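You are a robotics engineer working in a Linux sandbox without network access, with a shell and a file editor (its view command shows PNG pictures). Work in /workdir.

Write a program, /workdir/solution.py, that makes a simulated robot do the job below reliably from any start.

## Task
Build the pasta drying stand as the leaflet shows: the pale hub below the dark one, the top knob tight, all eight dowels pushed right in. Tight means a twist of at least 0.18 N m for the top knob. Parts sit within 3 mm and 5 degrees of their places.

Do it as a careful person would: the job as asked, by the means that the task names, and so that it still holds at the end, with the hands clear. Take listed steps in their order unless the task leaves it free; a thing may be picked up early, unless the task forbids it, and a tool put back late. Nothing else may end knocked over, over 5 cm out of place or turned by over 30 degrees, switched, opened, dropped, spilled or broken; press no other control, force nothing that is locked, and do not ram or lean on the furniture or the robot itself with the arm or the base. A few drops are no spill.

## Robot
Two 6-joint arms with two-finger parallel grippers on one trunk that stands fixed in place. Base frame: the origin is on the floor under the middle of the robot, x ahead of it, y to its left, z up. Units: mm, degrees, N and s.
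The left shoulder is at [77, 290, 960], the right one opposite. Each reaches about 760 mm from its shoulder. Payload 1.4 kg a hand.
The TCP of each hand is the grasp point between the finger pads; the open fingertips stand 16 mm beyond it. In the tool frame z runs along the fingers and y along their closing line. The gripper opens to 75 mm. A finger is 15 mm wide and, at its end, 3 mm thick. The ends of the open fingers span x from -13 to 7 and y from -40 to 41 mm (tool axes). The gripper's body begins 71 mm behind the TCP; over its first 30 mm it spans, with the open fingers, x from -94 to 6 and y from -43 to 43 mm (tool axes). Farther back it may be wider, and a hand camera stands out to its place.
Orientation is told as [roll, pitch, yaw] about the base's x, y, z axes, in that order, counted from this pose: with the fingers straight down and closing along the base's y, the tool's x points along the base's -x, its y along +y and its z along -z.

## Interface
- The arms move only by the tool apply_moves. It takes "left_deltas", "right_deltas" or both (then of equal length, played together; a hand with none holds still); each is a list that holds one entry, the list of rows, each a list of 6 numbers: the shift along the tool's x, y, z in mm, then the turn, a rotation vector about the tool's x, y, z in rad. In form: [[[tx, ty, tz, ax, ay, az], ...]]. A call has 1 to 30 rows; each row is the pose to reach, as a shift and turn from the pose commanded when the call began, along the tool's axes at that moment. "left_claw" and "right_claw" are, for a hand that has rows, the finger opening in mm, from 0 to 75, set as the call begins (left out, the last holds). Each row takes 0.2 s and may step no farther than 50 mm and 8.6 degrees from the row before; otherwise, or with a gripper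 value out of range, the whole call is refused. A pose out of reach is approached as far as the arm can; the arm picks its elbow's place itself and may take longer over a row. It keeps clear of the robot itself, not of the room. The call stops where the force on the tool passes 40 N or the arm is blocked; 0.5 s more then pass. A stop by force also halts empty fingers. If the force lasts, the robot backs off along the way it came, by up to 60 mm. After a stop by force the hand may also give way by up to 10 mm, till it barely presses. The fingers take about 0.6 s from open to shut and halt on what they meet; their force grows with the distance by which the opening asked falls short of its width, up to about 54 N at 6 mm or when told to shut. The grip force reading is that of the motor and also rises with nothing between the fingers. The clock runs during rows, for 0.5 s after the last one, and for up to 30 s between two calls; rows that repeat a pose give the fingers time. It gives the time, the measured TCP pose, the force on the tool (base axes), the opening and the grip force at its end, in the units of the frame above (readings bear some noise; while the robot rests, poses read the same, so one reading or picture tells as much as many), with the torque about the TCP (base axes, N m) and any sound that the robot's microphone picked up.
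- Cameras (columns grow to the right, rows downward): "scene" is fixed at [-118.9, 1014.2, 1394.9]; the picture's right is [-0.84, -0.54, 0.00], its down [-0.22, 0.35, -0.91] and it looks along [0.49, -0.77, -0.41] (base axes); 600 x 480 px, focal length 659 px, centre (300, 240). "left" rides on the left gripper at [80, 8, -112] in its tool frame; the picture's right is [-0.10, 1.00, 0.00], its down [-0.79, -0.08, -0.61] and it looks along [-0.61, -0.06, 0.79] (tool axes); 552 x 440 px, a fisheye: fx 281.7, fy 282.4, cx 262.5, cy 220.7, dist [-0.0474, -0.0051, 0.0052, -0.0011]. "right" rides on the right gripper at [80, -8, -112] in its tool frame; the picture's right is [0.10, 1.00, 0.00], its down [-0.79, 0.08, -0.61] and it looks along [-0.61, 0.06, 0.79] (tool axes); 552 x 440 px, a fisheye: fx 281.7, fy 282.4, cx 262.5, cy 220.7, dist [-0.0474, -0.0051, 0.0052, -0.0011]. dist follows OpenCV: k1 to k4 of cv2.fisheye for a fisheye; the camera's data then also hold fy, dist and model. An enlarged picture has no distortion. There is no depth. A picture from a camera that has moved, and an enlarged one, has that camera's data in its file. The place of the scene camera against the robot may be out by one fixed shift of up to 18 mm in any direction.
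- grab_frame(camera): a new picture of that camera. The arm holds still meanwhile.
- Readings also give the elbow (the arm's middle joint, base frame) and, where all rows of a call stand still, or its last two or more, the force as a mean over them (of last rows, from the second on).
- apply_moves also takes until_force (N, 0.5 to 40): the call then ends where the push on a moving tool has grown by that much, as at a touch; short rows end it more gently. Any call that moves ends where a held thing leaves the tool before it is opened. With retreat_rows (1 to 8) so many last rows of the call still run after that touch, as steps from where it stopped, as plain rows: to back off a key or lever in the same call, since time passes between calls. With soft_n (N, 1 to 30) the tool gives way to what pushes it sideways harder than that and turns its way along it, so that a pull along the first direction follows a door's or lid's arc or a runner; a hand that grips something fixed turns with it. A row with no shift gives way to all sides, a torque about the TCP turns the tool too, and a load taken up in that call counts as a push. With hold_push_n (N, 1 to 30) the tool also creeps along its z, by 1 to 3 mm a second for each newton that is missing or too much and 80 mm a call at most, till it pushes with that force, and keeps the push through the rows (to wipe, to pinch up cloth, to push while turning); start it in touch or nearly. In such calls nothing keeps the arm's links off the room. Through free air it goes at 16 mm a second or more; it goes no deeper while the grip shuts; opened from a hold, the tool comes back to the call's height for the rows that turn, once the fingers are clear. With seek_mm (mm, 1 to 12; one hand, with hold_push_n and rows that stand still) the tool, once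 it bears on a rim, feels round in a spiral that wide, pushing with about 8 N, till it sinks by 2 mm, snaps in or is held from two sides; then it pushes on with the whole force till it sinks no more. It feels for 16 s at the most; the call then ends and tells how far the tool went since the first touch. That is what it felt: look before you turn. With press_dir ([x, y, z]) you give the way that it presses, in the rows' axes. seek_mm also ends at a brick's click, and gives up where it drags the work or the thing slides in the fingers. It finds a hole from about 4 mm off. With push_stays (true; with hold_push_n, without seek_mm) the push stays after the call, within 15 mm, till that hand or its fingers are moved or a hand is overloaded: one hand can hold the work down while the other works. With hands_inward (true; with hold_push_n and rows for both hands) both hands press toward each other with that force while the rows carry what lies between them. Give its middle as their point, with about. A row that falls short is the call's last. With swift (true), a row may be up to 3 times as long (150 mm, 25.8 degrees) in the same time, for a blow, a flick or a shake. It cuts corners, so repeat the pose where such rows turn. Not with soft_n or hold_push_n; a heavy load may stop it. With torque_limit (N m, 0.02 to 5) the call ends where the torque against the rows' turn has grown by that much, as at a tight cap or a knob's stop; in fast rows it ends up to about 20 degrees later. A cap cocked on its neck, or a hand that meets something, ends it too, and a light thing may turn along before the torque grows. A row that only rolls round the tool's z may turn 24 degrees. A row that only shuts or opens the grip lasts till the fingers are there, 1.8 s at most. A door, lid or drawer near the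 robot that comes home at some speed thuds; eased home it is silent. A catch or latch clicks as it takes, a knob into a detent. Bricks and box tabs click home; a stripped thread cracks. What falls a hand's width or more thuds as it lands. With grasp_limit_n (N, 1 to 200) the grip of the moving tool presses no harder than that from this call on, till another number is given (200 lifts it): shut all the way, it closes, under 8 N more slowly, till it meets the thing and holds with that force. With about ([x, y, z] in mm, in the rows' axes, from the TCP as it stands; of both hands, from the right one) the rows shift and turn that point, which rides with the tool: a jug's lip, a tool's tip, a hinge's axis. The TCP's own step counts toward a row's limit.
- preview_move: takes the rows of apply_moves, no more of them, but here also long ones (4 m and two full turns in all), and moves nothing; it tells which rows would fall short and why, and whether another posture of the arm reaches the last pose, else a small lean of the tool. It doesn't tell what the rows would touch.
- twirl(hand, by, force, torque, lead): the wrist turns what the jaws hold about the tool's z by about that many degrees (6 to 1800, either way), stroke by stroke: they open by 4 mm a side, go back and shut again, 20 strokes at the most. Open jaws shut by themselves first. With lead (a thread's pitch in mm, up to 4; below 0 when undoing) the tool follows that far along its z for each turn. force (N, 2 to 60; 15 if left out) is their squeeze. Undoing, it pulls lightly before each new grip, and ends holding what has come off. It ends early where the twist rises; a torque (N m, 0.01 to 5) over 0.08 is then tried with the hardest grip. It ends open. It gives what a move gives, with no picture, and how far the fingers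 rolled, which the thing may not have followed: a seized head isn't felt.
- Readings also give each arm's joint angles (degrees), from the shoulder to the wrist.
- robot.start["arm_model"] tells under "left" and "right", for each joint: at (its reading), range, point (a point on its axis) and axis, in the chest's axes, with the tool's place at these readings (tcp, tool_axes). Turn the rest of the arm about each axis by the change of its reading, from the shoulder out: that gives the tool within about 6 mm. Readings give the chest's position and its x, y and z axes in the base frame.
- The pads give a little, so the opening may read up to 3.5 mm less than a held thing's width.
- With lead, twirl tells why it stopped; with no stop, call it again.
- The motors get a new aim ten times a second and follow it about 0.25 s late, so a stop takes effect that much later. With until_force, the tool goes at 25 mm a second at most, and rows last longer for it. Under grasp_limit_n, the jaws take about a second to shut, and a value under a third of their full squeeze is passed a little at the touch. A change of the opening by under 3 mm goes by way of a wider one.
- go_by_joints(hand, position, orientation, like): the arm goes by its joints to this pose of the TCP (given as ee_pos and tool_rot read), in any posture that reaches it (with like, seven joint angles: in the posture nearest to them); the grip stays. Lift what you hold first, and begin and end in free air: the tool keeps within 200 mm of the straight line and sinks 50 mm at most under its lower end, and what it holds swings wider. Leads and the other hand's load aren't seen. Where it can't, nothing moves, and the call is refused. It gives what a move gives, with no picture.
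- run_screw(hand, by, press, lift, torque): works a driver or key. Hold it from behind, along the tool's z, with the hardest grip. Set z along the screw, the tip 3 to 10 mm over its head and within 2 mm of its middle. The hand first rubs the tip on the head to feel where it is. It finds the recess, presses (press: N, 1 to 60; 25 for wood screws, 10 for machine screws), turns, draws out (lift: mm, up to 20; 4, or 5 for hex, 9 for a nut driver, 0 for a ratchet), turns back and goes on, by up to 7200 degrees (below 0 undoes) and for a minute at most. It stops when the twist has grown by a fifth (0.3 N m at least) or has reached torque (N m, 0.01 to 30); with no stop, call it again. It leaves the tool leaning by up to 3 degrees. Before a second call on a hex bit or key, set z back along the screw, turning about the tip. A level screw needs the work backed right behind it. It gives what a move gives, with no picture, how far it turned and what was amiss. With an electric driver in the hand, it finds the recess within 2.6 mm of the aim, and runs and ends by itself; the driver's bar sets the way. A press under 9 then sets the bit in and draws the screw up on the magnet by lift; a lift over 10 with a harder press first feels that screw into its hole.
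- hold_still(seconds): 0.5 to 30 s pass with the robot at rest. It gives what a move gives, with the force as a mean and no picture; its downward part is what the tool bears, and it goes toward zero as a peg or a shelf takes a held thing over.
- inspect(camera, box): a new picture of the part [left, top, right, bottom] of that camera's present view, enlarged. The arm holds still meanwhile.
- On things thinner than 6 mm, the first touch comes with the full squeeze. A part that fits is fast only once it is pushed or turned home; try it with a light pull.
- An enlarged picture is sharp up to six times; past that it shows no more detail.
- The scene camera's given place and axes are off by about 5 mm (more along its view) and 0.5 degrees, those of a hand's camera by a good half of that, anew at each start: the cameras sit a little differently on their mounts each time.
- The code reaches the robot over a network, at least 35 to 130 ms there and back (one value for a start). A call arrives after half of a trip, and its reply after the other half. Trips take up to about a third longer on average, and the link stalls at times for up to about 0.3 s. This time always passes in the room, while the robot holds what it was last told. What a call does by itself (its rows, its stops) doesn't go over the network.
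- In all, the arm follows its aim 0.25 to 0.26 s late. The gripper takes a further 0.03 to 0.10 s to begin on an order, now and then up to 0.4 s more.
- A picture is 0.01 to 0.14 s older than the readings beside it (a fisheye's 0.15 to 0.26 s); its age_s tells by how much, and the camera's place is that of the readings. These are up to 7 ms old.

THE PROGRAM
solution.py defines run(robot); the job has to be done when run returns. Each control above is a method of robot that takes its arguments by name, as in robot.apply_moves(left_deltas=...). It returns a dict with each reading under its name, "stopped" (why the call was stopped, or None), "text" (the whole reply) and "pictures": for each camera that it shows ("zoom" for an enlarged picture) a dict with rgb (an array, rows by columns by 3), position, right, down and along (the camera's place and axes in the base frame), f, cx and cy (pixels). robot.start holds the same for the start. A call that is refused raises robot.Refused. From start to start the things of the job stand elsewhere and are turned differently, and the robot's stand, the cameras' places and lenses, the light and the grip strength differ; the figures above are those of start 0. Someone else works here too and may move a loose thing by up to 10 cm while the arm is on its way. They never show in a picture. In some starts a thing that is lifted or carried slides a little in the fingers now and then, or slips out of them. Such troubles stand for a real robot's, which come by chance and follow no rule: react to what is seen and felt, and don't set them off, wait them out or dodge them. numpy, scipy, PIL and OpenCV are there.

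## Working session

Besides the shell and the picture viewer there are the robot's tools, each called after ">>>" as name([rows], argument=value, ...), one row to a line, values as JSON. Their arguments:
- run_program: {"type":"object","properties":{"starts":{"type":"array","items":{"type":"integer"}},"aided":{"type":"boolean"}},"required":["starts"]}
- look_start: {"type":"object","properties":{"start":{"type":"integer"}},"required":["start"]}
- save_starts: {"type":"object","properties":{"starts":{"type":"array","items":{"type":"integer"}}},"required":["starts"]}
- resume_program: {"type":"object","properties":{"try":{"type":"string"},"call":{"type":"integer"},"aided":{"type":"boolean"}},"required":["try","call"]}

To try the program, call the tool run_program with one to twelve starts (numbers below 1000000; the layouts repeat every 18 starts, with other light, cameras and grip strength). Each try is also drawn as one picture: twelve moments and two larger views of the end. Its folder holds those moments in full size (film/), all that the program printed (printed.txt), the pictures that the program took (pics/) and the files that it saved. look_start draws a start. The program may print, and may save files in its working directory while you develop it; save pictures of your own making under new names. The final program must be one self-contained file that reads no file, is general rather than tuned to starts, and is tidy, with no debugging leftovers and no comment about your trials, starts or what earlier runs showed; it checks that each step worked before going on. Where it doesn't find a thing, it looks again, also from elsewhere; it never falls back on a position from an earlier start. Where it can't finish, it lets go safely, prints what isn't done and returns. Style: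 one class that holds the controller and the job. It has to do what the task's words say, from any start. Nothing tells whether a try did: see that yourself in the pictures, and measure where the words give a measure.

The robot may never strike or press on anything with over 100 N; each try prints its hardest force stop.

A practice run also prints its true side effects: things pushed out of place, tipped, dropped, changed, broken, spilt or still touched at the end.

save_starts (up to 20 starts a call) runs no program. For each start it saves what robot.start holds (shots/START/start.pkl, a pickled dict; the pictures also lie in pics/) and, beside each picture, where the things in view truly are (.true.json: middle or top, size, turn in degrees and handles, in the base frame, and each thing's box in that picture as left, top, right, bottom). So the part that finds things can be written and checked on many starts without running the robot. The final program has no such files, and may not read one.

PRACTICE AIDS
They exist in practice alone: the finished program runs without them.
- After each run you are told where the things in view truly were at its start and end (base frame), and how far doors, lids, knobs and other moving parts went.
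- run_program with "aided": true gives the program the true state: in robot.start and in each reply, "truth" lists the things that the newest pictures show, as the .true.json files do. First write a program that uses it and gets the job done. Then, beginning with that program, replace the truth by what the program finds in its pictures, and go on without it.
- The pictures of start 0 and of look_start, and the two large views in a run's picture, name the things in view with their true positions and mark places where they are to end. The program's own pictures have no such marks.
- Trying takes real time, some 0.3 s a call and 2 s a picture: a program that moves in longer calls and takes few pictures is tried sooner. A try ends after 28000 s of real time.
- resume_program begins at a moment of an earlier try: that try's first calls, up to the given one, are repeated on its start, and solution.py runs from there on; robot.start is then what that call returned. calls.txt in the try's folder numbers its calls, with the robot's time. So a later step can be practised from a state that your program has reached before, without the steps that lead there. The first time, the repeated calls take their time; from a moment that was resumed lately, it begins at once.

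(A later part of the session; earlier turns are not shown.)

```bash
cd /workdir; cat src/c_vision.py
```

```text
from b_shapes import *


# ---------------------------------------------------------------- what is known of the scene

SEARCH_ORDER = ["knob", "spacer", "disc", "dark", "post", "foot", "cross", "pale", "block", "rod", "dowel", "finger+",
                "finger-"]


class Body:
    """A frame that rides on its parent."""

    def __init__(self, name, local=EYE, parent=None):
        self.name, self.shape, self.local, self.parent, self.slot = name, SHAPES.get(name), local, parent, None

    @property
    def world(self):
        return self.local if self.parent is None else self.parent.world @ self.local

    def chain(self):
        return [self] + (self.parent.chain() if self.parent else [])

    def slopes(self):
        return np.eye(6)

    def nudge(self, step):
        self.local = self.local @ untwist(step)


class Arm(Body):
    """The frame of a tool: where the motors say it is, put right by what the cameras have taught."""
    # Joint offsets, give under load, passing play, place of the arm's foot, place of the tool.
    DOUBT = np.r_[0.5, 0.6, 0.5, 2.4, 1.8, 3.5, 0.1, 0.1, 0.15, 0.4, 0.4, 0.4, [0.13] * 6, spread(2.0, 0.15), spread(0.6, 0.25)]
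    PLAY = slice(12, 18)

    def __init__(self, hand):
        super().__init__(hand)
        self.errors, self.joints, self.reading, self.command = np.zeros(len(self.DOUBT)), None, EYE, EYE
        self.camera, self.held, self.gains, self.balanced = Body("camera", parent=self), None, np.ones(3), False
        self.fingers = [Body(name, parent=self) for name in ("finger+", "finger-")]
        self.parts = self.fingers + [Body("palm", parent=self)]
        self.root, self.in_step = shift(60, -300 * SIDE[hand], 900), False
        self.rest = inverse(hand, shift(270, -380 * SIDE[hand], 990) @ pointing(0, 10))

    def first_doubt(self):
        """The readings are set up to give the tool's place, though not its turn, in the middle of the workspace."""
        q, mixing = inverse(self.name, self.root @ shift(320) @ DOWN), np.eye(len(self.DOUBT))
        drift = DOWN[:3, :3] @ joint_slopes(self.name, q)[:3]
        mixing[18:21, :12] = -np.hstack([drift, drift * joint_loads(self.name, q)])
        return mixing * self.DOUBT

    def true_pose(self, q):
        offset, give, play, foot, tool = self.errors.reshape(5, 6)
        fading = np.exp(-np.abs(q - self.joints).max(-1, keepdims=True) / 25)
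        bent = forward(self.name, q + offset + give * joint_loads(self.name, q) + play * fading)
        return self.root @ untwist(foot) @ inv(self.root) @ bent @ untwist(tool)

    def joints_for(self, tool):
        """The motors' angles that truly bring the tool to a pose."""
        q = inverse(self.name, tool)
        q = np.where(np.isnan(q), inverse(self.name, tool @ inv(self.local) @ self.reading), q)
        for _ in range(3):
            q = inverse(self.name, tool @ inv(self.true_pose(q)) @ forward(self.name, q))
        return q

    def slopes(self):
        joints = joint_slopes(self.name, self.joints)
        return np.hstack([joints, joints * joint_loads(self.name, self.joints), joints,
                          adjoint(inv(self.local) @ self.root), np.eye(6)])

    def nudge(self, step):
        self.errors = self.errors + step
        self.local = self.true_pose(self.joints) @ inv(forward(self.name, self.joints)) @ self.reading


class Belief:
    """A Kalman filter over the arms' errors and the poses of cameras and things."""

    def __init__(self):
        self.members, self.cov = [], np.zeros((0, 0))

    def enlist(self, body, doubt):
        body.slot = slice(len(self.cov), len(self.cov) + len(doubt))
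        self.members.append(body)
        self.cov = block_diag(self.cov, doubt @ doubt.T if np.ndim(doubt) > 1 else np.diag(np.square(doubt)))
        return body

    def save(self):
        return self.cov.copy(), [(body, dict(vars(body))) for body in self.members]

    def load(self, saved):
        self.cov, self.members = saved[0].copy(), [body for body, _ in saved[1]]
        for body, fields in saved[1]:
            vars(body).update(fields)

    def slopes(self, body, seen_from=None):
        """How a body moves in its own axes, against the room or another body, with each entry of the state."""
        slopes, back = np.zeros((6, len(self.cov))), inv(body.world)
        for frames, sign in ((body.chain(), 1), (seen_from.chain() if seen_from else [], -1)):
            for frame in frames:
                if frame.slot:
                    slopes[:, frame.slot] += sign * adjoint(back @ frame.world) @ frame.slopes()
        return slopes

    def doubt(self, body, seen_from=None, at=EYE):
        """Standard deviations (mm and degrees) of a frame on a body."""
        slopes = adjoint(inv(at)) @ self.slopes(body, seen_from)
        return np.sqrt(np.abs(np.diag(slopes @ self.cov @ slopes.T))) / spread(1, 1)

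    def loosen(self, body, doubt, at=EYE):
        slopes = adjoint(at) * doubt
        self.cov[body.slot, body.slot] += slopes @ slopes.T

    def reset(self, body, parent, local, doubt):
        body.parent, body.local = parent, local
        self.cov[body.slot], self.cov[:, body.slot] = 0.0, 0.0
        self.loosen(body, doubt)

    def hang(self, body, parent):
        """Lets a body ride on another one from now on."""
        change = np.eye(len(self.cov))
        change[body.slot] = self.slopes(body, parent)
        self.cov = change @ self.cov @ change.T
        body.parent, body.local = parent, inv(parent.world) @ body.world if parent else body.world

    def follow(self, arm, reading, joints):
        """Takes in a new reading of an arm; the farther it went, the less is known of its play."""
        moved = 99.0 if arm.joints is None else np.abs(joints - arm.joints).max()
        fading, play = np.exp(-moved / 25), np.arange(len(self.cov))[arm.slot][Arm.PLAY]
        self.cov[play] *= fading
        self.cov[:, play] *= fading
        self.cov[play, play] += (1 - fading ** 2) * Arm.DOUBT[Arm.PLAY] ** 2 + (min(moved / 0.3, 1) * 0.07) ** 2
        step = np.zeros(len(arm.errors))
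        step[Arm.PLAY] = (fading - 1) * arm.errors[Arm.PLAY]
        arm.reading, arm.joints = reading, joints
        arm.nudge(step)

    def nudge(self, step):
        for body in self.members:
            if step[body.slot].any():
                body.nudge(step[body.slot])

    def tell(self, body, parent, local, doubt):
        """Takes in that a body stands at a pose against another one."""
        slopes = self.slopes(body, parent)
        off = twist(inv(body.world) @ (parent.world if parent else EYE) @ local)
        gain = np.linalg.solve(slopes @ self.cov @ slopes.T + np.diag(np.square(doubt)), slopes @ self.cov).T
        self.nudge(gain @ off)
        self.cov = self.cov - gain @ slopes @ self.cov

    def align(self, pairs, blockers):
        """Searches each view for its body's patch of colour in turn; each find narrows the search for the next."""
        cov = self.cov
        for view, body in sorted(pairs, key=lambda pair: SEARCH_ORDER.index(pair[1].name)):
            points, _, side, colour, kind = view.edges(body, blockers, 150)
            points, side, colour = points[kind == 0], side[kind == 0], colour[kind == 0]
            if len(points) < 10:
                continue
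            middle = points.mean(0)
            to_middle = adjoint(inv(view.camera.world @ shift(*middle)) @ body.world)[:3]
            slopes = view.slopes(middle[None])[0] @ to_middle @ self.slopes(body, view.camera)
            expected = slopes @ cov @ slopes.T
            if found := view.best_shift(points, side, colour, expected):
                gain = cov @ slopes.T @ np.linalg.inv(expected + found[1])
                self.nudge(gain @ found[0])
                cov = cov - gain @ slopes @ cov

    def fit(self, pairs, blockers, reaches):
        """Moves the belief until the edges of the bodies lie on those in their views. Gives the Sightings."""
        total, sightings, gain = np.zeros(len(self.cov)), [], None
        for reach in reaches:
            sightings = [s for view, body in pairs if (s := Sighting(view, body, blockers, reach)).count > 5]
            if not sightings:
                return []
            slopes = np.vstack([self.slopes(s.body, s.view.camera) for s in sightings])
            prior = slopes @ self.cov @ slopes.T + block_diag(*[s.slack() for s in sightings])
            now = moved = slopes @ total
            for width in (4, 3, 2, 2, 2):
                normal, pull = zip(*(s.equations(m, width) for s, m in zip(sightings, (moved - now).reshape(-1, 6))))
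                normal = block_diag(*normal)
                gain = np.linalg.inv(np.eye(len(prior)) + normal @ prior)
                force = gain @ (np.concatenate(pull) + normal @ now)
                moved = prior @ force
            step = self.cov @ slopes.T @ force - total
            self.nudge(step)
            total += step
        cross = self.cov @ slopes.T
        self.cov = self.cov - cross @ gain @ normal @ cross.T
        self.cov = (self.cov + self.cov.T) / 2
        return sightings


class Sighting:
    """How far the edges in one view lie from where a body's edges are expected."""

    def __init__(self, view, body, blockers, reach):
        self.view, self.body, self.edges = view, body, view.edges(body, blockers)
        points, self.kind, self.count = self.edges[0], self.edges[4], len(self.edges[0])
        if self.count > 5:
            self.offset, self.weight, normal, self.scale = view.measure(self.edges, reach)
            self.slopes = np.c_[normal, np.cross(points, normal)] @ adjoint(inv(view.camera.world) @ body.world)
            self.noise = np.hypot(np.hypot(0.12, 0.35 / self.scale), reach / 8)

    def equations(self, moved, width):
        self.left = self.offset - self.slopes @ moved
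        weight = self.weight / (1 + (self.left / (width * self.noise)) ** 2) ** 2 / (12 * self.noise ** 2)
        return (self.slopes.T * weight) @ self.slopes, (self.slopes.T * weight) @ self.offset

    def slack(self):
        """What lens and shape leave open however many edge points are measured."""
        middle = inv(self.body.world) @ self.view.camera.world @ shift(*self.edges[0].mean(0))
        slopes = adjoint(middle) * spread(np.hypot(0.05, 0.15 / np.median(self.scale)), 0.06)
        return slopes @ slopes.T

    def met(self):
        return (np.abs(self.left) < np.hypot(0.35, 0.8 / self.scale)) & (self.weight > 0.1)

    def share(self, kind=0):
        return self.met()[self.kind == kind].sum() / max((self.kind == kind).sum(), 1)

    def weakest(self):
        """The share of the outline that is met on its least met side."""
        outline = self.kind == 0
        normal, met = self.slopes[outline, :3], self.met()[outline]
        ray = unit(carry(inv(self.body.world) @ self.view.camera.world, [0, 0, 0]))
        normal = unit(normal - dot(normal, ray)[:, None] * ray)
        slack = np.eye(3) * 0.7 + np.outer(ray, ray) * len(normal)
        return np.linalg.eigvals(np.linalg.solve(normal.T @ normal + slack, normal[met].T @ normal[met] + slack)).real.min()


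# ---------------------------------------------------------------- pictures

CELL = 3.0
MAP_X, MAP_Y = np.arange(130, 880, CELL), np.arange(-690, 690, CELL)


def camera_pose(picture):
    u, _, v = np.linalg.svd(np.c_[picture["right"], picture["down"], picture["along"]])
    return pose(u @ v, picture["position"])


class View:
    """One picture, taken by the camera that the body `camera` stands for."""

    def __init__(self, picture, camera, gains=np.ones(3)):
        self.camera, self.picture = camera, picture
        self.focal = np.array([picture["f"], picture.get("fy", picture["f"])])
        self.centre = np.array([picture["cx"], picture["cy"]]) - 0.5
        self.dist = picture.get("dist") if picture.get("model") == "fisheye" else None
        self.levels = [cv2.GaussianBlur((picture["rgb"] * gains).astype(np.float32), (0, 0), 0.7)]
        self.size = np.array(picture["rgb"].shape[1::-1])

    def project(self, points):
        """Pixels of points given in the camera's axes."""
        if self.dist is None:
            return points[:, :2] / np.maximum(points[:, 2:], 1.0) * self.focal + self.centre
        r = np.maximum(np.hypot(points[:, 0], points[:, 1]), 1e-9)
        off_axis = np.arctan2(r, points[:, 2])
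        bent = off_axis * np.polyval(np.r_[self.dist[::-1], 1], np.minimum(off_axis, 1.4) ** 2)
        return points[:, :2] * (bent / r)[:, None] * self.focal + self.centre

    def slopes(self, points):
        here = self.project(points)
        return np.stack([self.project(points + 0.01 * e) - here for e in np.eye(3)], -1) / 0.01

    def pixels(self, world_points):
        return self.project(carry(inv(self.camera.world), world_points))

    def contains(self, pixels, border=2.0):
        inside = ((pixels > border) & (pixels < self.size - 1 - border)).all(-1)
        if self.dist is not None:
            inside &= np.linalg.norm((pixels - self.centre) / self.focal, axis=-1) < 0.98
        return inside

    def level(self, level):
        while len(self.levels) <= level:
            self.levels.append(cv2.pyrDown(self.levels[-1]))
        return self.levels[level]

    def sample(self, pixels, level=0):
        return cv2.remap(self.level(level), (pixels / 2 ** level).astype(np.float32), None, cv2.INTER_LINEAR,
                         borderMode=cv2.BORDER_REPLICATE)

    def from_above(self, height):
        """The picture laid out on the map of the table at a height, and where it has something to show."""
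        pixels = self.pixels(np.transpose(grid(MAP_X, MAP_Y, height))).reshape(len(MAP_X), len(MAP_Y), 2)
        return self.sample(pixels), self.contains(pixels)

    def white_balance(self):
        """Gains that give the table its known colour, or None if too little of it shows."""
        rgb, inside = self.from_above(TABLE)
        rgb = rgb[inside & (rgb[..., 2] > 1.1 * rgb[..., 0]) & (rgb[..., 2] > 45)]
        if len(rgb) < 500:
            return None
        return TABLE_RGB / np.median(rgb, 0)

    def edges(self, body, blockers, limit=500):
        """The body's edge points that the view should show, in the camera's axes."""
        to_camera = inv(self.camera.world) @ body.world
        eye = inv(to_camera)[:3, 3]
        points, tangent, side, colour, kind = body.shape.outline(eye)
        seen = carry(to_camera, points)
        sharp = np.linalg.norm(seen, axis=1) < self.focal[0] * (1.8 if body.name == "dowel" else 2.6)
        keep = np.flatnonzero((seen[:, 2] > 20) & sharp & self.contains(self.project(seen)))
        keep = keep[(np.arange(len(keep)) % (len(keep) // limit + 1) == 0) | (kind[keep] == 2)]
        lifted = points + unit(eye - points) * 0.6 + side * 0.15
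        for other in [body] + [b for b in blockers if b is not body]:
            if len(keep):
                m = inv(other.world) @ body.world
                keep = keep[~other.shape.hides(carry(m, lifted[keep]), carry(m, eye))]
        turn = to_camera[:3, :3].T
        return seen[keep], tangent[keep] @ turn, side[keep] @ turn, colour[keep], kind[keep]

    def measure(self, edges, reach):
        """Looks across each edge point for the edge in the picture, within about `reach` mm.

        Gives how far off it lies (mm), its weight, the direction of that offset and the pixels per mm."""
        points, tangent, side, colour, kind = edges
        here, slopes, crease = self.project(points), self.slopes(points), kind == 1
        along = unit(np.einsum("nij,nj->ni", slopes, tangent))
        across = np.c_[-along[:, 1], along[:, 0]]
        gradient = np.einsum("ni,nij->nj", across, slopes)
        flip = np.where(dot(gradient, side) < 0, -1, 1)[:, None]
        across, gradient = across * flip, gradient * flip
        scale = np.linalg.norm(gradient, axis=1)
        stride = max(np.median(scale) * reach / 9, 0.7)
        level = int(np.clip(np.log2(stride / 0.9), 0, 4))
        steps = np.arange(-14, 15) * stride
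        line = here[:, None] + steps[:, None] * across[:, None]
        profile = sum(self.sample(line + along[:, None] * k * 1.5 * 2 ** level, level) for k in (-1, 0, 1)) / 3
        rise = np.linalg.norm(profile[:, 2:] - profile[:, :-2], axis=2)
        contrast = rise / (profile[:, 1:-1].mean(2) + 20)
        before, mid, after = rise[:, 1:-3], rise[:, 2:-2], rise[:, 3:-1]
        peak = (mid >= before) & (mid > after) & self.contains(line[:, 3:-3])
        bend = np.minimum(before + after - 2 * mid, -1e-6)
        offset = (steps[3:-3] + stride * np.clip((before - after) / (2 * bend), -0.5, 0.5)) / scale[:, None]
        like = likeness(profile, colour[:, None])
        inner = np.maximum(like[:, :-6], like[:, 1:-5])
        inner = np.where(crease[:, None], inner * np.maximum(like[:, 6:], like[:, 5:-1]), inner)
        strength = np.sqrt(np.clip((contrast[:, 2:-2] - 0.03) / 0.2, 0, 1)) * inner * peak
        span = np.maximum(reach, 2.5 / scale)
        best = np.arange(len(points)), (strength * np.exp(-(offset / span[:, None]) ** 2 * 1.5)).argmax(1)
        return offset[best], strength[best] * np.where(crease, 0.5, 1), gradient / scale[:, None], scale

    def on_table(self, body, blockers):
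        """The share of a body's outline that has the table behind it."""
        points, _, side, _, kind = self.edges(body, blockers)
        if not (kind == 0).any():
            return 0.0
        outside = self.project((points + side * (2 + points[:, 2:] / 150))[kind == 0])
        return np.mean(likeness(self.sample(outside[:, None]), INDEX["table"]) > 0.2)

    def best_shift(self, points, side, colour, expected):
        """The shift in pixels, and its covariance, that lays an outline round its colours; None if none is needed or found."""
        here = self.project(points)
        outward = self.project(points + side) - here
        scale = np.median(np.linalg.norm(outward, axis=1))
        reach = 3.5 * np.sqrt(np.linalg.eigvalsh(expected).max())
        if reach < 3 * scale:
            return None
        level = int(np.clip(np.log2(min(reach / 14, 2.5 * scale)), 0, 4))
        picture, span = self.level(level), min(int(reach / 2 ** level) + 3, 90)
        score = np.zeros((2 * span + 1,) * 2, np.float32)
        for c in np.unique(colour):
            patch = cv2.copyMakeBorder(likeness(picture, c).astype(np.float32), *[span] * 4, cv2.BORDER_REPLICATE)
            for sign in (1, -1):
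                at = np.rint(here / 2 ** level - sign * unit(outward) * max(1.5, 2 * scale / 2 ** level))[colour == c]
                for x, y in np.clip(at.astype(int), 0, np.array(picture.shape[1::-1]) - 1):
                    score += sign / len(points) * patch[y:y + 2 * span + 1, x:x + 2 * span + 1]
        shifts = np.transpose(grid(*[np.arange(-span, span + 1)] * 2))[:, ::-1] * 2.0 ** level
        floor = np.eye(2) * (4 ** level + scale ** 2)
        odds = 25 * score.ravel() - 0.25 * dot(shifts @ np.linalg.inv(expected + floor), shifts)
        if odds.max() < 25 * 0.33:
            return None
        weights = np.exp(odds - odds.max())
        return np.average(shifts, 0, weights), 2 * np.cov(shifts.T, aweights=weights, bias=True) + floor

    def spot(self, shape, colour, rest, heights, yaws, skip, most=3):
        """Places on the table, best first, where a shape in its resting pose would explain a patch of its colour."""
        layers = [self.from_above(TABLE + height) for height in heights]
        patch = np.min([likeness(rgb, INDEX[colour]) * inside for rgb, inside in layers], 0).astype(np.float32)
        patch[skip] = 0
        if patch.sum() < 15:
            return []
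        size = int(np.linalg.norm(carry(rest, np.vstack(shape.corners))[:, :2], axis=1).max() / CELL) + 5
        x, y, width, height = cv2.boundingRect((patch > 0.3).astype(np.uint8))
        patch = patch[y:y + height, x:x + width]
        if not patch.size:
            return []
        scores = []
        for yaw in yaws:
            inside = footprint(shape, rot("z", yaw) @ rest, (2 * size + 1,) * 2, [-size * CELL] * 2)
            ring = cv2.dilate(inside, np.ones((7, 7))) - cv2.dilate(inside, np.ones((3, 3)))
            kernel = inside / inside.sum() - ring / ring.sum()
            scores.append(cv2.filter2D(patch, -1, kernel, borderType=cv2.BORDER_CONSTANT))
        best, turn, found = np.max(scores, 0), np.argmax(scores, 0), []
        while len(found) < most and best.max() > 0.45:
            i, j = np.unravel_index(best.argmax(), best.shape)
            found.append(shift(MAP_X[i + y], MAP_Y[j + x], TABLE) @ rot("z", yaws[turn[i, j]]) @ rest)
            taken = footprint(shape, found[-1], best.shape, [MAP_X[y], MAP_Y[x]])
            best[cv2.dilate(taken, np.ones((9, 9))) > 0] = 0
        return found


def footprint(shape, at, size=(len(MAP_X), len(MAP_Y)), origin=(MAP_X[0], MAP_Y[0])):
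    """The cells of a map that a shape covers."""
    cells = np.zeros(size, np.float32)
    for corners in shape.corners:
        outline = (carry(at, corners)[:, :2] - origin)[:, ::-1] / CELL
        cv2.fillConvexPoly(cells, cv2.convexHull(np.rint(outline * 16).astype(np.int32)), 1.0, shift=4)
    return cells
```

```bash
cd /workdir; cat src/d_sense.py src/e_move.py src/f_plan.py
```

```text
from c_vision import *


# ---------------------------------------------------------------- the job

# How each kind of part lies on the table: colour, pose, heights at which its footprint is solid, its symmetry about
# the vertical and the turns that its footprint leaves open.
LYING = {
    "foot": ("wood", shift(z=15), (2, 14), 180, (0, 180)),
    "cross": ("wood", shift(z=15), (16, 28), 180, (0,)),
    "post": ("wood", shift(-125, 0, 13) @ rot("y", 90), (8, 19), 360, (0,)),
    "pale": ("wood", shift(z=14), (2, 26), 1, range(0, 90, 15)),
    "dark": ("dark", shift(z=14), (2, 26), 1, range(0, 90, 15)),
    "spacer": ("green", shift(z=20), (2, 38), 1, range(0, 90, 15)),
    "disc": ("white", shift(z=5), (2, 8), 1, range(0, 90, 15)),
    "knob": ("red", EYE, (18, 28), 1, (0,)),
    "block": ("wood", shift(z=15), (2, 28), 90, (0,)),
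    "dowel": ("wood", shift(z=17) @ rot("y", 90), (17,), 180, (0,)),
}
ROD_IN_BLOCK = shift(z=63)


class GiveUp(Exception):
    """A step cannot be finished."""


class Senses:
    def __init__(self, robot):
        self.robot, self.belief, self.things, self.fixtures = robot, Belief(), [], [Body("trunk")]
        self.left, self.right = self.arms = Arm("left"), Arm("right")
        for arm in self.arms:
            self.belief.enlist(arm, arm.first_doubt())
            self.belief.enlist(arm.camera, spread(2.5, 0.4))
        self.read(robot.start)
        for arm in self.arms:
            arm.camera.local = inv(arm.reading) @ camera_pose(robot.start["pictures"][arm.name])

    # ------------------------------------------------------------ seeing

    def read(self, reply):
        self.reply = reply
        for arm in self.arms:
            turn = Rotation.from_euler("xyz", reply[arm.name + "_tool_rot"], degrees=True).as_matrix()
            reading = pose(turn, reply[arm.name + "_ee_pos"]) @ DOWN
            joints, told = inverse(arm.name, reading), np.delete(reply[arm.name + "_joint angles"], 2)
            self.belief.follow(arm, reading, joints if np.abs(joints - told).max() < 1 else told)
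            arm.width = reply[arm.name + "_gripper_width"]
            for finger, side in zip(arm.fingers, (1, -1)):
                finger.local = shift(y=side * arm.width / 2)
        return reply

    def other(self, arm):
        return self.right if arm is self.left else self.left

    def named(self, name):
        return [thing for thing in self.things if thing.name == name]

    def blockers(self):
        return self.things + self.left.parts + self.right.parts

    def wide_view(self, arm):
        picture = self.robot.grab_frame(camera=arm.name)["pictures"][arm.name]
        arm.lens = View(picture, arm.camera)
        gains = arm.lens.white_balance()
        if gains is not None and not arm.balanced:
            arm.gains, arm.balanced = gains / gains[1], True
        return View(picture, arm.camera, arm.gains * (1.0 if gains is None else gains[1]))

    def close_view(self, arm, points, margin=12):
        """An enlarged picture round some points, or None if they are out of sight."""
        seen = carry(inv(arm.camera.world), points)
        pixels = arm.lens.project(seen)
        pixels = pixels[arm.lens.contains(pixels) & (seen[:, 2] > 10)]
        if not len(pixels):
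            return None
        half = np.clip(np.ptp(pixels, axis=0).max() / 2 + margin, 40, 170)
        middle = np.clip((pixels.min(0) + pixels.max(0)) / 2, half, arm.lens.size - half)
        box = np.r_[middle - half, middle + half].astype(int).tolist()
        picture = self.robot.inspect(camera=arm.name, box=box)["pictures"]["zoom"]
        return View(picture, arm.camera, arm.gains)

    @staticmethod
    def extent(*bodies):
        return np.vstack([carry(body.world, corners) for body in bodies for corners in body.shape.corners])

    def track(self, views, bodies):
        """Fits bodies to the views, leaving out what is not where it should be. Gives the bodies met and missed."""
        blockers, saved, self.sightings = self.blockers(), self.belief.save(), []
        shown = [(v, b) for v in views for b in bodies if (v.edges(b, blockers, 100)[4] == 0).sum() > 8]
        pairs = shown
        while pairs:
            self.belief.align(pairs, blockers)
            self.sightings = self.belief.fit(pairs, blockers, (5, 3.5, 2.2, 1.4, 1))
            marks = {(s.view, s.body): min(s.share(), s.weakest() + 0.1) for s in self.sightings}
            worst = min(marks.values(), default=0)
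            pairs = [pair for pair, mark in marks.items() if mark > min(worst + 0.2, 0.45)]
            if worst > 0.45:
                break
            self.belief.load(saved)
        met = {body for _, body in pairs}
        return met, {body for _, body in shown} - met

    def sideways_doubt(self, body, arm):
        middle = carry(inv(arm.camera.world), self.extent(body).mean(0))
        return self.belief.doubt(body, arm.camera, inv(body.world) @ arm.camera.world @ shift(*middle))[:2].max()

    def lacking(self, name):
        return len(self.named(name)) < (8 if name == "dowel" else 1)

    def discover(self, arm, view, names, zoom=True):
        """Searches a view for parts that are not known yet."""
        for name in names:
            colour, rest, heights, symmetry, _ = LYING[name]
            while self.lacking(name):
                taken = sum((footprint(thing.shape, thing.world) for thing in self.things if thing.parent is None),
                            np.zeros((len(MAP_X), len(MAP_Y)), np.float32))
                skip = cv2.dilate(taken, np.ones((5, 5))) > 0
                places = view.spot(SHAPES[name], colour, rest, heights, range(0, symmetry, 5), skip)
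                if not any(self.identify(arm, view, name, place, zoom) for place in places):
                    break

    def identify(self, arm, view, name, place, zoom):
        """Tries which part, turned which way, best explains the picture at a place, and adds it if one does."""
        corners = self.extent(Body(name, place), *([Body("rod", place @ ROD_IN_BLOCK)] if name == "block" else []))
        covered = np.any([part.shape.hides(carry(inv(part.world), corners), carry(inv(part.world) @ arm.camera.world, [0, 0, 0]), 3)
                          for part in arm.parts], 0)
        if not view.contains(view.pixels(corners), 5).all() or covered.mean() > 0.1:
            return False
        if view.on_table(Body(name, place), arm.parts) < 0.2:
            return False
        if name in ("pale", "block", "dark"):
            top = view.sample(view.pixels(carry(place, np.c_[polygon(19, 12), np.full(12, 14)]))[:, None])
            if (np.median(top[..., 1]) < 72) != (name == "dark"):
                return False
        if zoom:
            view = self.close_view(arm, corners)
        saved, results = self.belief.save(), []
        for rival in ("foot", "cross") if name in ("foot", "cross") else (name,):
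            _, rest, _, _, turns = LYING[rival]
            for turn in turns:
                body = self.belief.enlist(Body(rival, place @ inv(rest) @ rot("z", turn) @ rest), np.zeros(6))
                self.loosen_on_table(body, 30, 10)
                group = [body] + ([self.belief.enlist(Body("rod", ROD_IN_BLOCK, body), spread(0.5, 1.5))]
                                  if name == "block" else [])
                blockers = self.blockers() + group
                seen = self.belief.fit([(view, b) for b in group], blockers, (9, 7, 5, 3, 2, 1.3))
                if len(seen) == len(group):
                    alone = view.on_table(body, blockers) > (0.6 if name == "dowel" else 0.35)
                    good = alone and seen[0].weakest() > 0.5 and min(s.share() for s in seen) > 0.65
                    results.append((seen[0].share() + 0.5 * seen[0].share(2), good, group, self.belief.save(), seen))
                self.belief.load(saved)
        if not results:
            return False
        mark, good, group, fitted, self.sightings = max(results, key=lambda result: result[0])
        self.note("identify", name, place[:2, 3].round(), group[0].name, good, round(mark, 2), view)
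        if not good or not self.lacking(group[0].name):
            return False
        self.belief.load(fitted)
        self.things += group
        return True

    def review(self, looks):
        """Goes through the looks again with fresh doubts, and forgets the things that most of them deny."""
        now, votes = self.reply, dict.fromkeys(self.things, 0)
        self.belief.cov[:] = 0
        for arm in self.arms:
            self.belief.cov[arm.slot, arm.slot] = np.diag(Arm.DOUBT ** 2)
            self.belief.loosen(arm.camera, spread(2.5, 0.4))
        for thing in self.things:
            if thing.parent:
                self.belief.loosen(thing, spread(0.5, 1.5))
            else:
                self.loosen_on_table(thing, 25, 5)
        for reply, arm, view, bodies in looks:
            self.read(reply)
            for thing in self.track([view], bodies or self.things):
                votes[thing] = votes.get(thing, 0) + 1
            for thing in self.missed:
                votes[thing] = votes.get(thing, 0) - 1
        self.things = [thing for thing in self.things if votes[thing.chain()[-1]] > 0]
        self.read(now)

    def loosen_on_table(self, thing, mm, degrees):
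        middle = shift(*self.extent(thing).mean(0))
        self.belief.loosen(thing, spread((mm, mm, 0.6 if thing.name == "dowel" else 0.1), (0.1, 0.1, degrees)),
                           inv(thing.world) @ middle)

    def note(self, *words):
        pass
from d_sense import *

FRICTION = np.array([0.27, 1.05, 0.35, 0.4, 0.5, 0.38])
SAG = np.array([0, 0.15, 0.1, 0, 0, 0])
STIFFNESS = np.array([80.0, 80.0, 80.0, 10.0, 10.0, 10.0])
WEIGHTS = {"foot": 2.0, "cross": 2.0, "post": 0.9, "pale": 0.4, "dark": 0.4}
LEVERS = np.array([8.0, 8.0, 7.0, 4.5, 3.5, 2.0])
LINK_BALLS = {1: [[0, 0, z, 50] for z in (200, 264)],
              2: [[x, 0, 60, 46] for x in (50, 115, 180, 245)],
              3: [[40, 0, 30, 46], [74, 0, 45, 42]]}
UP = np.array([0.0, 0.0, 1.0])


class Blocked(Exception):
    """A move met something or has no free way."""


class Motion(Senses):

    # ------------------------------------------------------------ room

    def load(self, arm):
        """Balls, in the tool's axes, that fill what rides in a hand."""
        return [np.c_[carry(inv(arm.world) @ thing.world, thing.shape.balls[:, :3]), thing.shape.balls[:, 3]]
                for thing in self.things if arm in thing.chain()]

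    def balls(self, arm, q, width, load=()):
        """Centres and radii of balls that fill an arm at each of the joint angles q."""
        hand = np.vstack([SHAPES["finger+"].balls + [0, width / 2, 0, 0], SHAPES["finger-"].balls - [0, width / 2, 0, 0],
                          SHAPES["palm"].balls + [0, 0, 0, 3], *load])
        frames = links(arm.name, q)
        groups = [(arm.true_pose(q), hand)] + [(frames[i], np.array(balls)) for i, balls in LINK_BALLS.items()]
        return (np.concatenate([carry(frame, balls[:, :3]) for frame, balls in groups], -2),
                np.concatenate([balls[:, 3] for _, balls in groups]))

    def clearance(self, arm, q, width, load=(), ignore=(), floor=TABLE):
        """How far (up to 40 mm) an arm keeps from the table, the things and the other arm at each of q."""
        centres, radii = self.balls(arm, q, width, load)
        gaps = np.minimum(centres[..., 2] - np.where(radii < 8, floor, TABLE) - radii, 40.0)
        radii = np.broadcast_to(radii, gaps.shape)
        low, high = centres - radii[..., None] - 40, centres + radii[..., None] + 40
        for thing in self.things + self.fixtures:
            if thing not in ignore and arm not in thing.chain():
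                corners = self.extent(thing)
                near = ((high > corners.min(0)) & (low < corners.max(0))).all(-1)
                if near.any():
                    distance = thing.shape.distance(carry(inv(thing.world), centres[near]))
                    gaps[near] = np.minimum(gaps[near], distance - radii[near])
        other = self.other(arm)
        if other not in ignore:
            points, sizes = self.balls(other, other.joints, other.width)
            near = ((high > points.min(0) - 55) & (low < points.max(0) + 55)).all(-1)
            distance = (cdist(centres[near], points) - sizes).min(-1, initial=99.0)
            gaps[near] = np.minimum(gaps[near], distance - radii[near] - 6)
        return gaps.min(-1)

    def route(self, arm, goal, margin=22.0):
        """Joint angles from the present ones to the goal between which the arm and its load pass freely."""
        start, load, random = arm.joints, self.load(arm), np.random.default_rng(0)
        ends = self.clearance(arm, np.array([start, goal]), arm.width, load)

        def free(a, b):
            q = np.linspace(a, b, int(np.abs(b - a) @ LEVERS / 12) + 2)
            gone = np.linalg.norm((q[:, None] - [start, goal]) * LEVERS, axis=-1)
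            return (self.clearance(arm, q, arm.width, load) >= np.minimum((ends - 1.5 + 0.15 * gone).min(1), margin)).all()

        if free(start, goal):
            return np.array([start, goal])
        around = np.array([start, goal, (start + goal) / 2, arm.rest])[random.integers(4, size=500)]
        raised = shift(*random.normal([0, 0, 60], 60, (500, 3)).T) @ forward(arm.name, around)
        vias = np.vstack([inverse(arm.name, raised[:250]), around[250:] + random.normal(0, 1, (250, 6)) * 130 / LEVERS])
        vias = vias[leeway(vias) > 2]
        nodes = np.vstack([start, goal, vias[self.clearance(arm, vias, arm.width, load) > margin + 3]])
        cost, passed = cdist(nodes * LEVERS, nodes * LEVERS) + 120, set()
        for _ in range(600):
            total, before = dijkstra(cost, indices=1, return_predecessors=True)
            if np.isinf(total[0]):
                break
            path = [0]
            while path[-1] != 1:
                path.append(before[path[-1]])
            for a, b in set(itertools.pairwise(path)) - passed:
                if not free(nodes[a], nodes[b]):
                    cost[a, b] = cost[b, a] = np.inf
                    break
                passed.add((a, b))
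            else:
                return nodes[path]
        raise Blocked("no free way")

    # ------------------------------------------------------------ moving

    def aims(self, arm, q, force=np.zeros(3), at=np.zeros(3)):
        """What to command so that the soft joints stand at q, bear their load and push with a force at a tool point."""
        frames = links(arm.name, q)
        axes, origins = joint_axes(arm.name, frames), np.stack([f[..., :3, 3] for f in frames[:6]], -2)
        pushes = [(at, force)]
        if arm.held:
            pushes.append((carry(arm.held.local, arm.held.shape.balls[:, :3].mean(0)), WEIGHTS.get(arm.held.name, 0.15) * UP))
        torque = sum(dot(np.cross(carry(frames[-1], point)[..., None, :] - origins, push[..., None, :]), axes)
                     for point, push in pushes)
        return q - SAG + np.degrees(torque / 1000 / STIFFNESS)

    def play(self, arm, aims, claw=None, **options):
        """Sends the motors through joint angles, a row for each."""
        aims = np.clip(np.vstack([arm.command, aims]), JOINT_LOW + 0.3, JOINT_HIGH - 0.3)
        mm, degrees = apart(forward(arm.name, aims[:-1]), forward(arm.name, aims[1:]))
        splits = np.maximum(mm / 47, degrees / 8.2).astype(int) + 1
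        aims = np.vstack([np.linspace(a, b, n + 1)[1:] for a, b, n in zip(aims, aims[1:], splits)])
        if claw is not None:
            options[arm.name + "_claw"] = float(claw)
        for rows in np.array_split(aims, (len(aims) + 29) // 30):
            deltas = twist(inv(forward(arm.name, arm.command)) @ forward(arm.name, rows))
            reply = self.read(self.robot.apply_moves(**{arm.name + "_deltas": [deltas.tolist()]}, **options))
            arm.command = arm.joints if reply["stopped"] else rows[-1]
            self.note("play", arm, len(rows), options)
            if reply["stopped"] or "out of reach" in reply["text"]:
                arm.in_step = False
                raise Blocked(reply["stopped"] or "out of reach")

    def fall_in_step(self, arm):
        """Makes the commanded pose known again."""
        if not arm.in_step:
            q = np.clip(self.aims(arm, arm.joints), JOINT_LOW + 1.5, JOINT_HIGH - 1.5)
            aim = forward(arm.name, q)
            turn = Rotation.from_matrix((aim @ DOWN)[:3, :3]).as_euler("xyz", degrees=True)
            self.read(self.robot.go_by_joints(hand=arm.name, position=aim[:3, 3].tolist(), orientation=turn.tolist()))
            arm.command, arm.in_step = q, True

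    @staticmethod
    def paced(arm, q, pace):
        """Joint angles along a fine path, with steps up to `pace` mm and a gentle start and end."""
        poses = forward(arm.name, q)
        mm, degrees = apart(poses[:-1], poses[1:])
        gone = np.r_[0, np.cumsum(np.max([mm, 5.5 * degrees, 4 * np.abs(np.diff(q, axis=0)).max(1)], 0) + 1e-6)]
        for count in itertools.count(1):
            steps = np.minimum(np.minimum(np.arange(1, count + 1), np.arange(count, 0, -1)) * 12.0, pace)
            if steps.sum() >= gone[-1]:
                at = np.cumsum(steps) / steps.sum() * gone[-1]
                return np.transpose([np.interp(at, gone, joint) for joint in q.T])

    def reach(self, arm, tools):
        q = arm.joints_for(tools)
        if (leeway(q) < 0.3).any():
            raise Blocked("out of reach")
        return q

    def travel(self, arm, goal, claw=None):
        """Takes an arm through free air to joint angles."""
        self.fall_in_step(arm)
        path = [self.paced(arm, np.linspace(a, b, 40), 42) for a, b in itertools.pairwise(self.route(arm, goal))]
        self.play(arm, self.aims(arm, np.vstack(path)), claw)

    def slide(self, arm, tool, pace=20, claw=None):
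        """Takes the tool straight to a pose, the motors leading by what friction takes."""
        q = self.paced(arm, self.reach(arm, between(arm.world, tool, np.linspace(0, 1, 21))), pace)
        lead = np.clip((q[-1] - arm.joints) / 0.3, -1, 1) * FRICTION * 0.9
        aims = self.aims(arm, q)
        self.play(arm, np.vstack([aims + lead, aims[-1] + lead / 2]), claw)

    def settle(self, arm, tool, within=0.8, rounds=3):
        """Nudges the joints one by one against their friction until the tool is at a pose close by."""
        goal, bias = self.reach(arm, tool), np.zeros(6)
        for _ in range(rounds):
            mm, degrees = apart(arm.world, tool)
            if max(mm, 2 * degrees) < within:
                return
            off = goal - arm.joints
            moving = np.abs(off) * LEVERS > 0.5
            aim = self.aims(arm, np.where(moving, goal, arm.joints)) + bias
            self.play(arm, aim + np.sign(off) * moving * FRICTION * np.array([[1], [1], [0]]))
            bias += 0.6 * moving * np.clip(goal - arm.joints, -0.6, 0.6)

    def press(self, arm, tools, forces, at, shake=1.4):
        """Leads the tool through poses while it pushes with forces at a tool point, shaking its joints free."""
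        aims = self.aims(arm, self.reach(arm, tools), forces, at)
        beat = np.r_[0.6, (-1.0) ** np.arange(1, len(aims) - 1), 0][:, None]
        self.play(arm, aims + shake * beat * FRICTION * [1, 1, -1, -1, 1, 1])

    def relax(self, arm):
        """Takes all push off an arm where it stands."""
        self.play(arm, np.linspace(arm.command, self.aims(arm, arm.joints), 3)[1:])

    def grip(self, arm, width, force=200):
        self.play(arm, [arm.command], width, grasp_limit_n=force)
from e_move import *

# How each kind of part is gripped: its width, the height (over what it lies on) and the depth along the fingers of the
# middle of the pinch, and the places along it, headings and tilts to choose from, with the best place and tilt.
ROUND, SQUARE, LENGTHWISE = range(0, 360, 15), range(0, 360, 45), (0, 180)
BAR_PLACES = [side * place for side in (1, -1) for place in (36, 48, 62, 80, 100, 118)]
GRIPS = {
    "foot": (44, 16, 5, BAR_PLACES, LENGTHWISE, range(-15, 46, 15), 36, 0),
    "cross": (44, 16, 5, BAR_PLACES, LENGTHWISE, range(-15, 46, 15), 36, 0),
    "post": (26, 14, 5, range(-70, 31, 10), LENGTHWISE, range(-30, 1, 5), 60, -15),
    "rod": (16, 128, 4, (0,), ROUND, range(0, 76, 15), 0, 15),
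    "pale": (56, 15, 6, (0,), SQUARE, range(15, 46, 5), 0, 35),
    "dark": (56, 15, 6, (0,), SQUARE, range(15, 46, 5), 0, 30),
    "spacer": (31.5, 20, 4, (0,), ROUND, range(15, 46, 5), 0, 30),
    "disc": (46, 7.5, 13, (0,), ROUND, range(15, 46, 5), 0, 30),
    "knob": (34, 23, 6, (0,), ROUND, range(15, 46, 5), 0, 30),
    "dowel": (10, 17, 7, range(-30, 31, 10), LENGTHWISE, range(10, 46, 5), 0, 35),
}
HOVER = 45.0


def quarter_turns(phase=0):
    return rot("z", phase + 90.0 * np.arange(4))


# Where each part goes: the part that takes it, its possible poses there, and how far it slides in.
SEATS = {
    "cross": ("foot", rot("z", np.array([90.0, 270.0])), 30.0),
    "post": ("foot", shift(z=15) @ quarter_turns(), 28.5),
    "rod": ("foot", shift(105, 0, 63) @ rot("z", np.arange(0.0, 360, 15)), 22.0),
    "pale": ("post", shift(z=174) @ quarter_turns(), 105.0),
    "spacer": ("post", shift(z=208) @ quarter_turns(), 77.0),
    "dark": ("post", shift(z=242) @ quarter_turns(), 37.0),
    "disc": ("post", shift(z=261) @ quarter_turns(), 9.0),
    "knob": ("post", shift(z=266) @ rot("z", np.arange(0.0, 360, 15)), 13.5),
}


class Planner(Motion):

    # ------------------------------------------------------------ choosing grips and poses

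    @staticmethod
    def grips(name):
        """Tool poses in a part's axes, and how little each is liked."""
        _, height, depth, places, headings, tilts, best_place, best_tilt = GRIPS[name]
        place, heading, tilt = grid(places, headings, tilts)
        rest = LYING["block"][1] @ ROD_IN_BLOCK if name == "rod" else LYING[name][1]
        tools = inv(rest) @ shift(place, 0, height) @ pointing(heading, tilt) @ shift(z=-depth)
        return tools, np.abs(np.abs(place) - best_place) / 30 + np.abs(tilt - best_tilt) / 20

    def rate(self, arm, tools, width, ignore, least=1.0):
        """A cost for each row of tool poses; infinite if one of them is out of reach or touches something."""
        q = arm.joints_for(tools)
        room, cost = leeway(q).min(-1), np.full(tools.shape[:-3], np.inf)
        ok = room > 2.5
        if ok.any():
            gap = self.clearance(arm, q[ok], width, ignore=ignore, floor=TABLE - 8).min(-1)
            cost[ok] = np.where(gap > least, 6 / room[ok] + 4 / np.maximum(gap, 0.5), np.inf)
        return cost

    def transfers(self, arm, thing, seats, ways):
        """The best grip and seat for taking a thing to one of its seats, along the shifts `ways`, with their cost."""
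        width, ignore = GRIPS[thing.name][0], (thing, self.other(arm))
        grips, cost = self.grips(thing.name)
        picks = shift(z=np.array([0, 20, HOVER])) @ (thing.world @ grips)[:, None]
        cost = cost + self.rate(arm, picks, min(width + 20, 75), ignore)
        grips, cost = grips[np.isfinite(cost)], cost[np.isfinite(cost)]
        if not len(grips) or not len(seats):
            return np.inf, None, None
        places = ways @ (seats @ grips[:, None])[:, :, None]
        cost = cost[:, None] + self.rate(arm, places, width + 10, ignore)
        i, j = np.unravel_index(cost.argmin(), cost.shape)
        return cost[i, j], grips[i], j

    def lookouts(self, arm, points, shun=None):
        """Joint angles, best first, from which an arm sees points well, if possible not along the direction `shun`."""
        target = points.mean(0)
        yaw, tilt, roll, side, back = grid(range(-135, 136, 15), range(0, 91, 15), (-30, 0, 30), (0, 30), (110, 150, 210))
        tools = shift(*target) @ pointing(yaw, tilt, roll) @ shift(-side - 15, 0, -back)
        q = inverse(arm.name, tools)
        q = q[leeway(q) > 6]
        q = q[self.clearance(arm, q, 75) > 30]
        eyes = carry(arm.true_pose(q), arm.camera.local[:3, 3])
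        cost = np.linalg.norm(eyes - target, axis=1) / 100 + np.abs(q - arm.joints) @ LEVERS / 1500
        cost += np.abs(angle(eyes - target, UP) - 55) / 30
        if shun is not None:
            cost += 3 * np.abs(unit(eyes - target) @ unit(shun))
        for body in self.blockers():
            if arm not in body.chain() and len(eyes):
                back = inv(body.world)
                for point in carry(back, points):
                    cost += 4 / len(points) * body.shape.hides(carry(back, eyes), point)
        return q[np.argsort(cost)]
```

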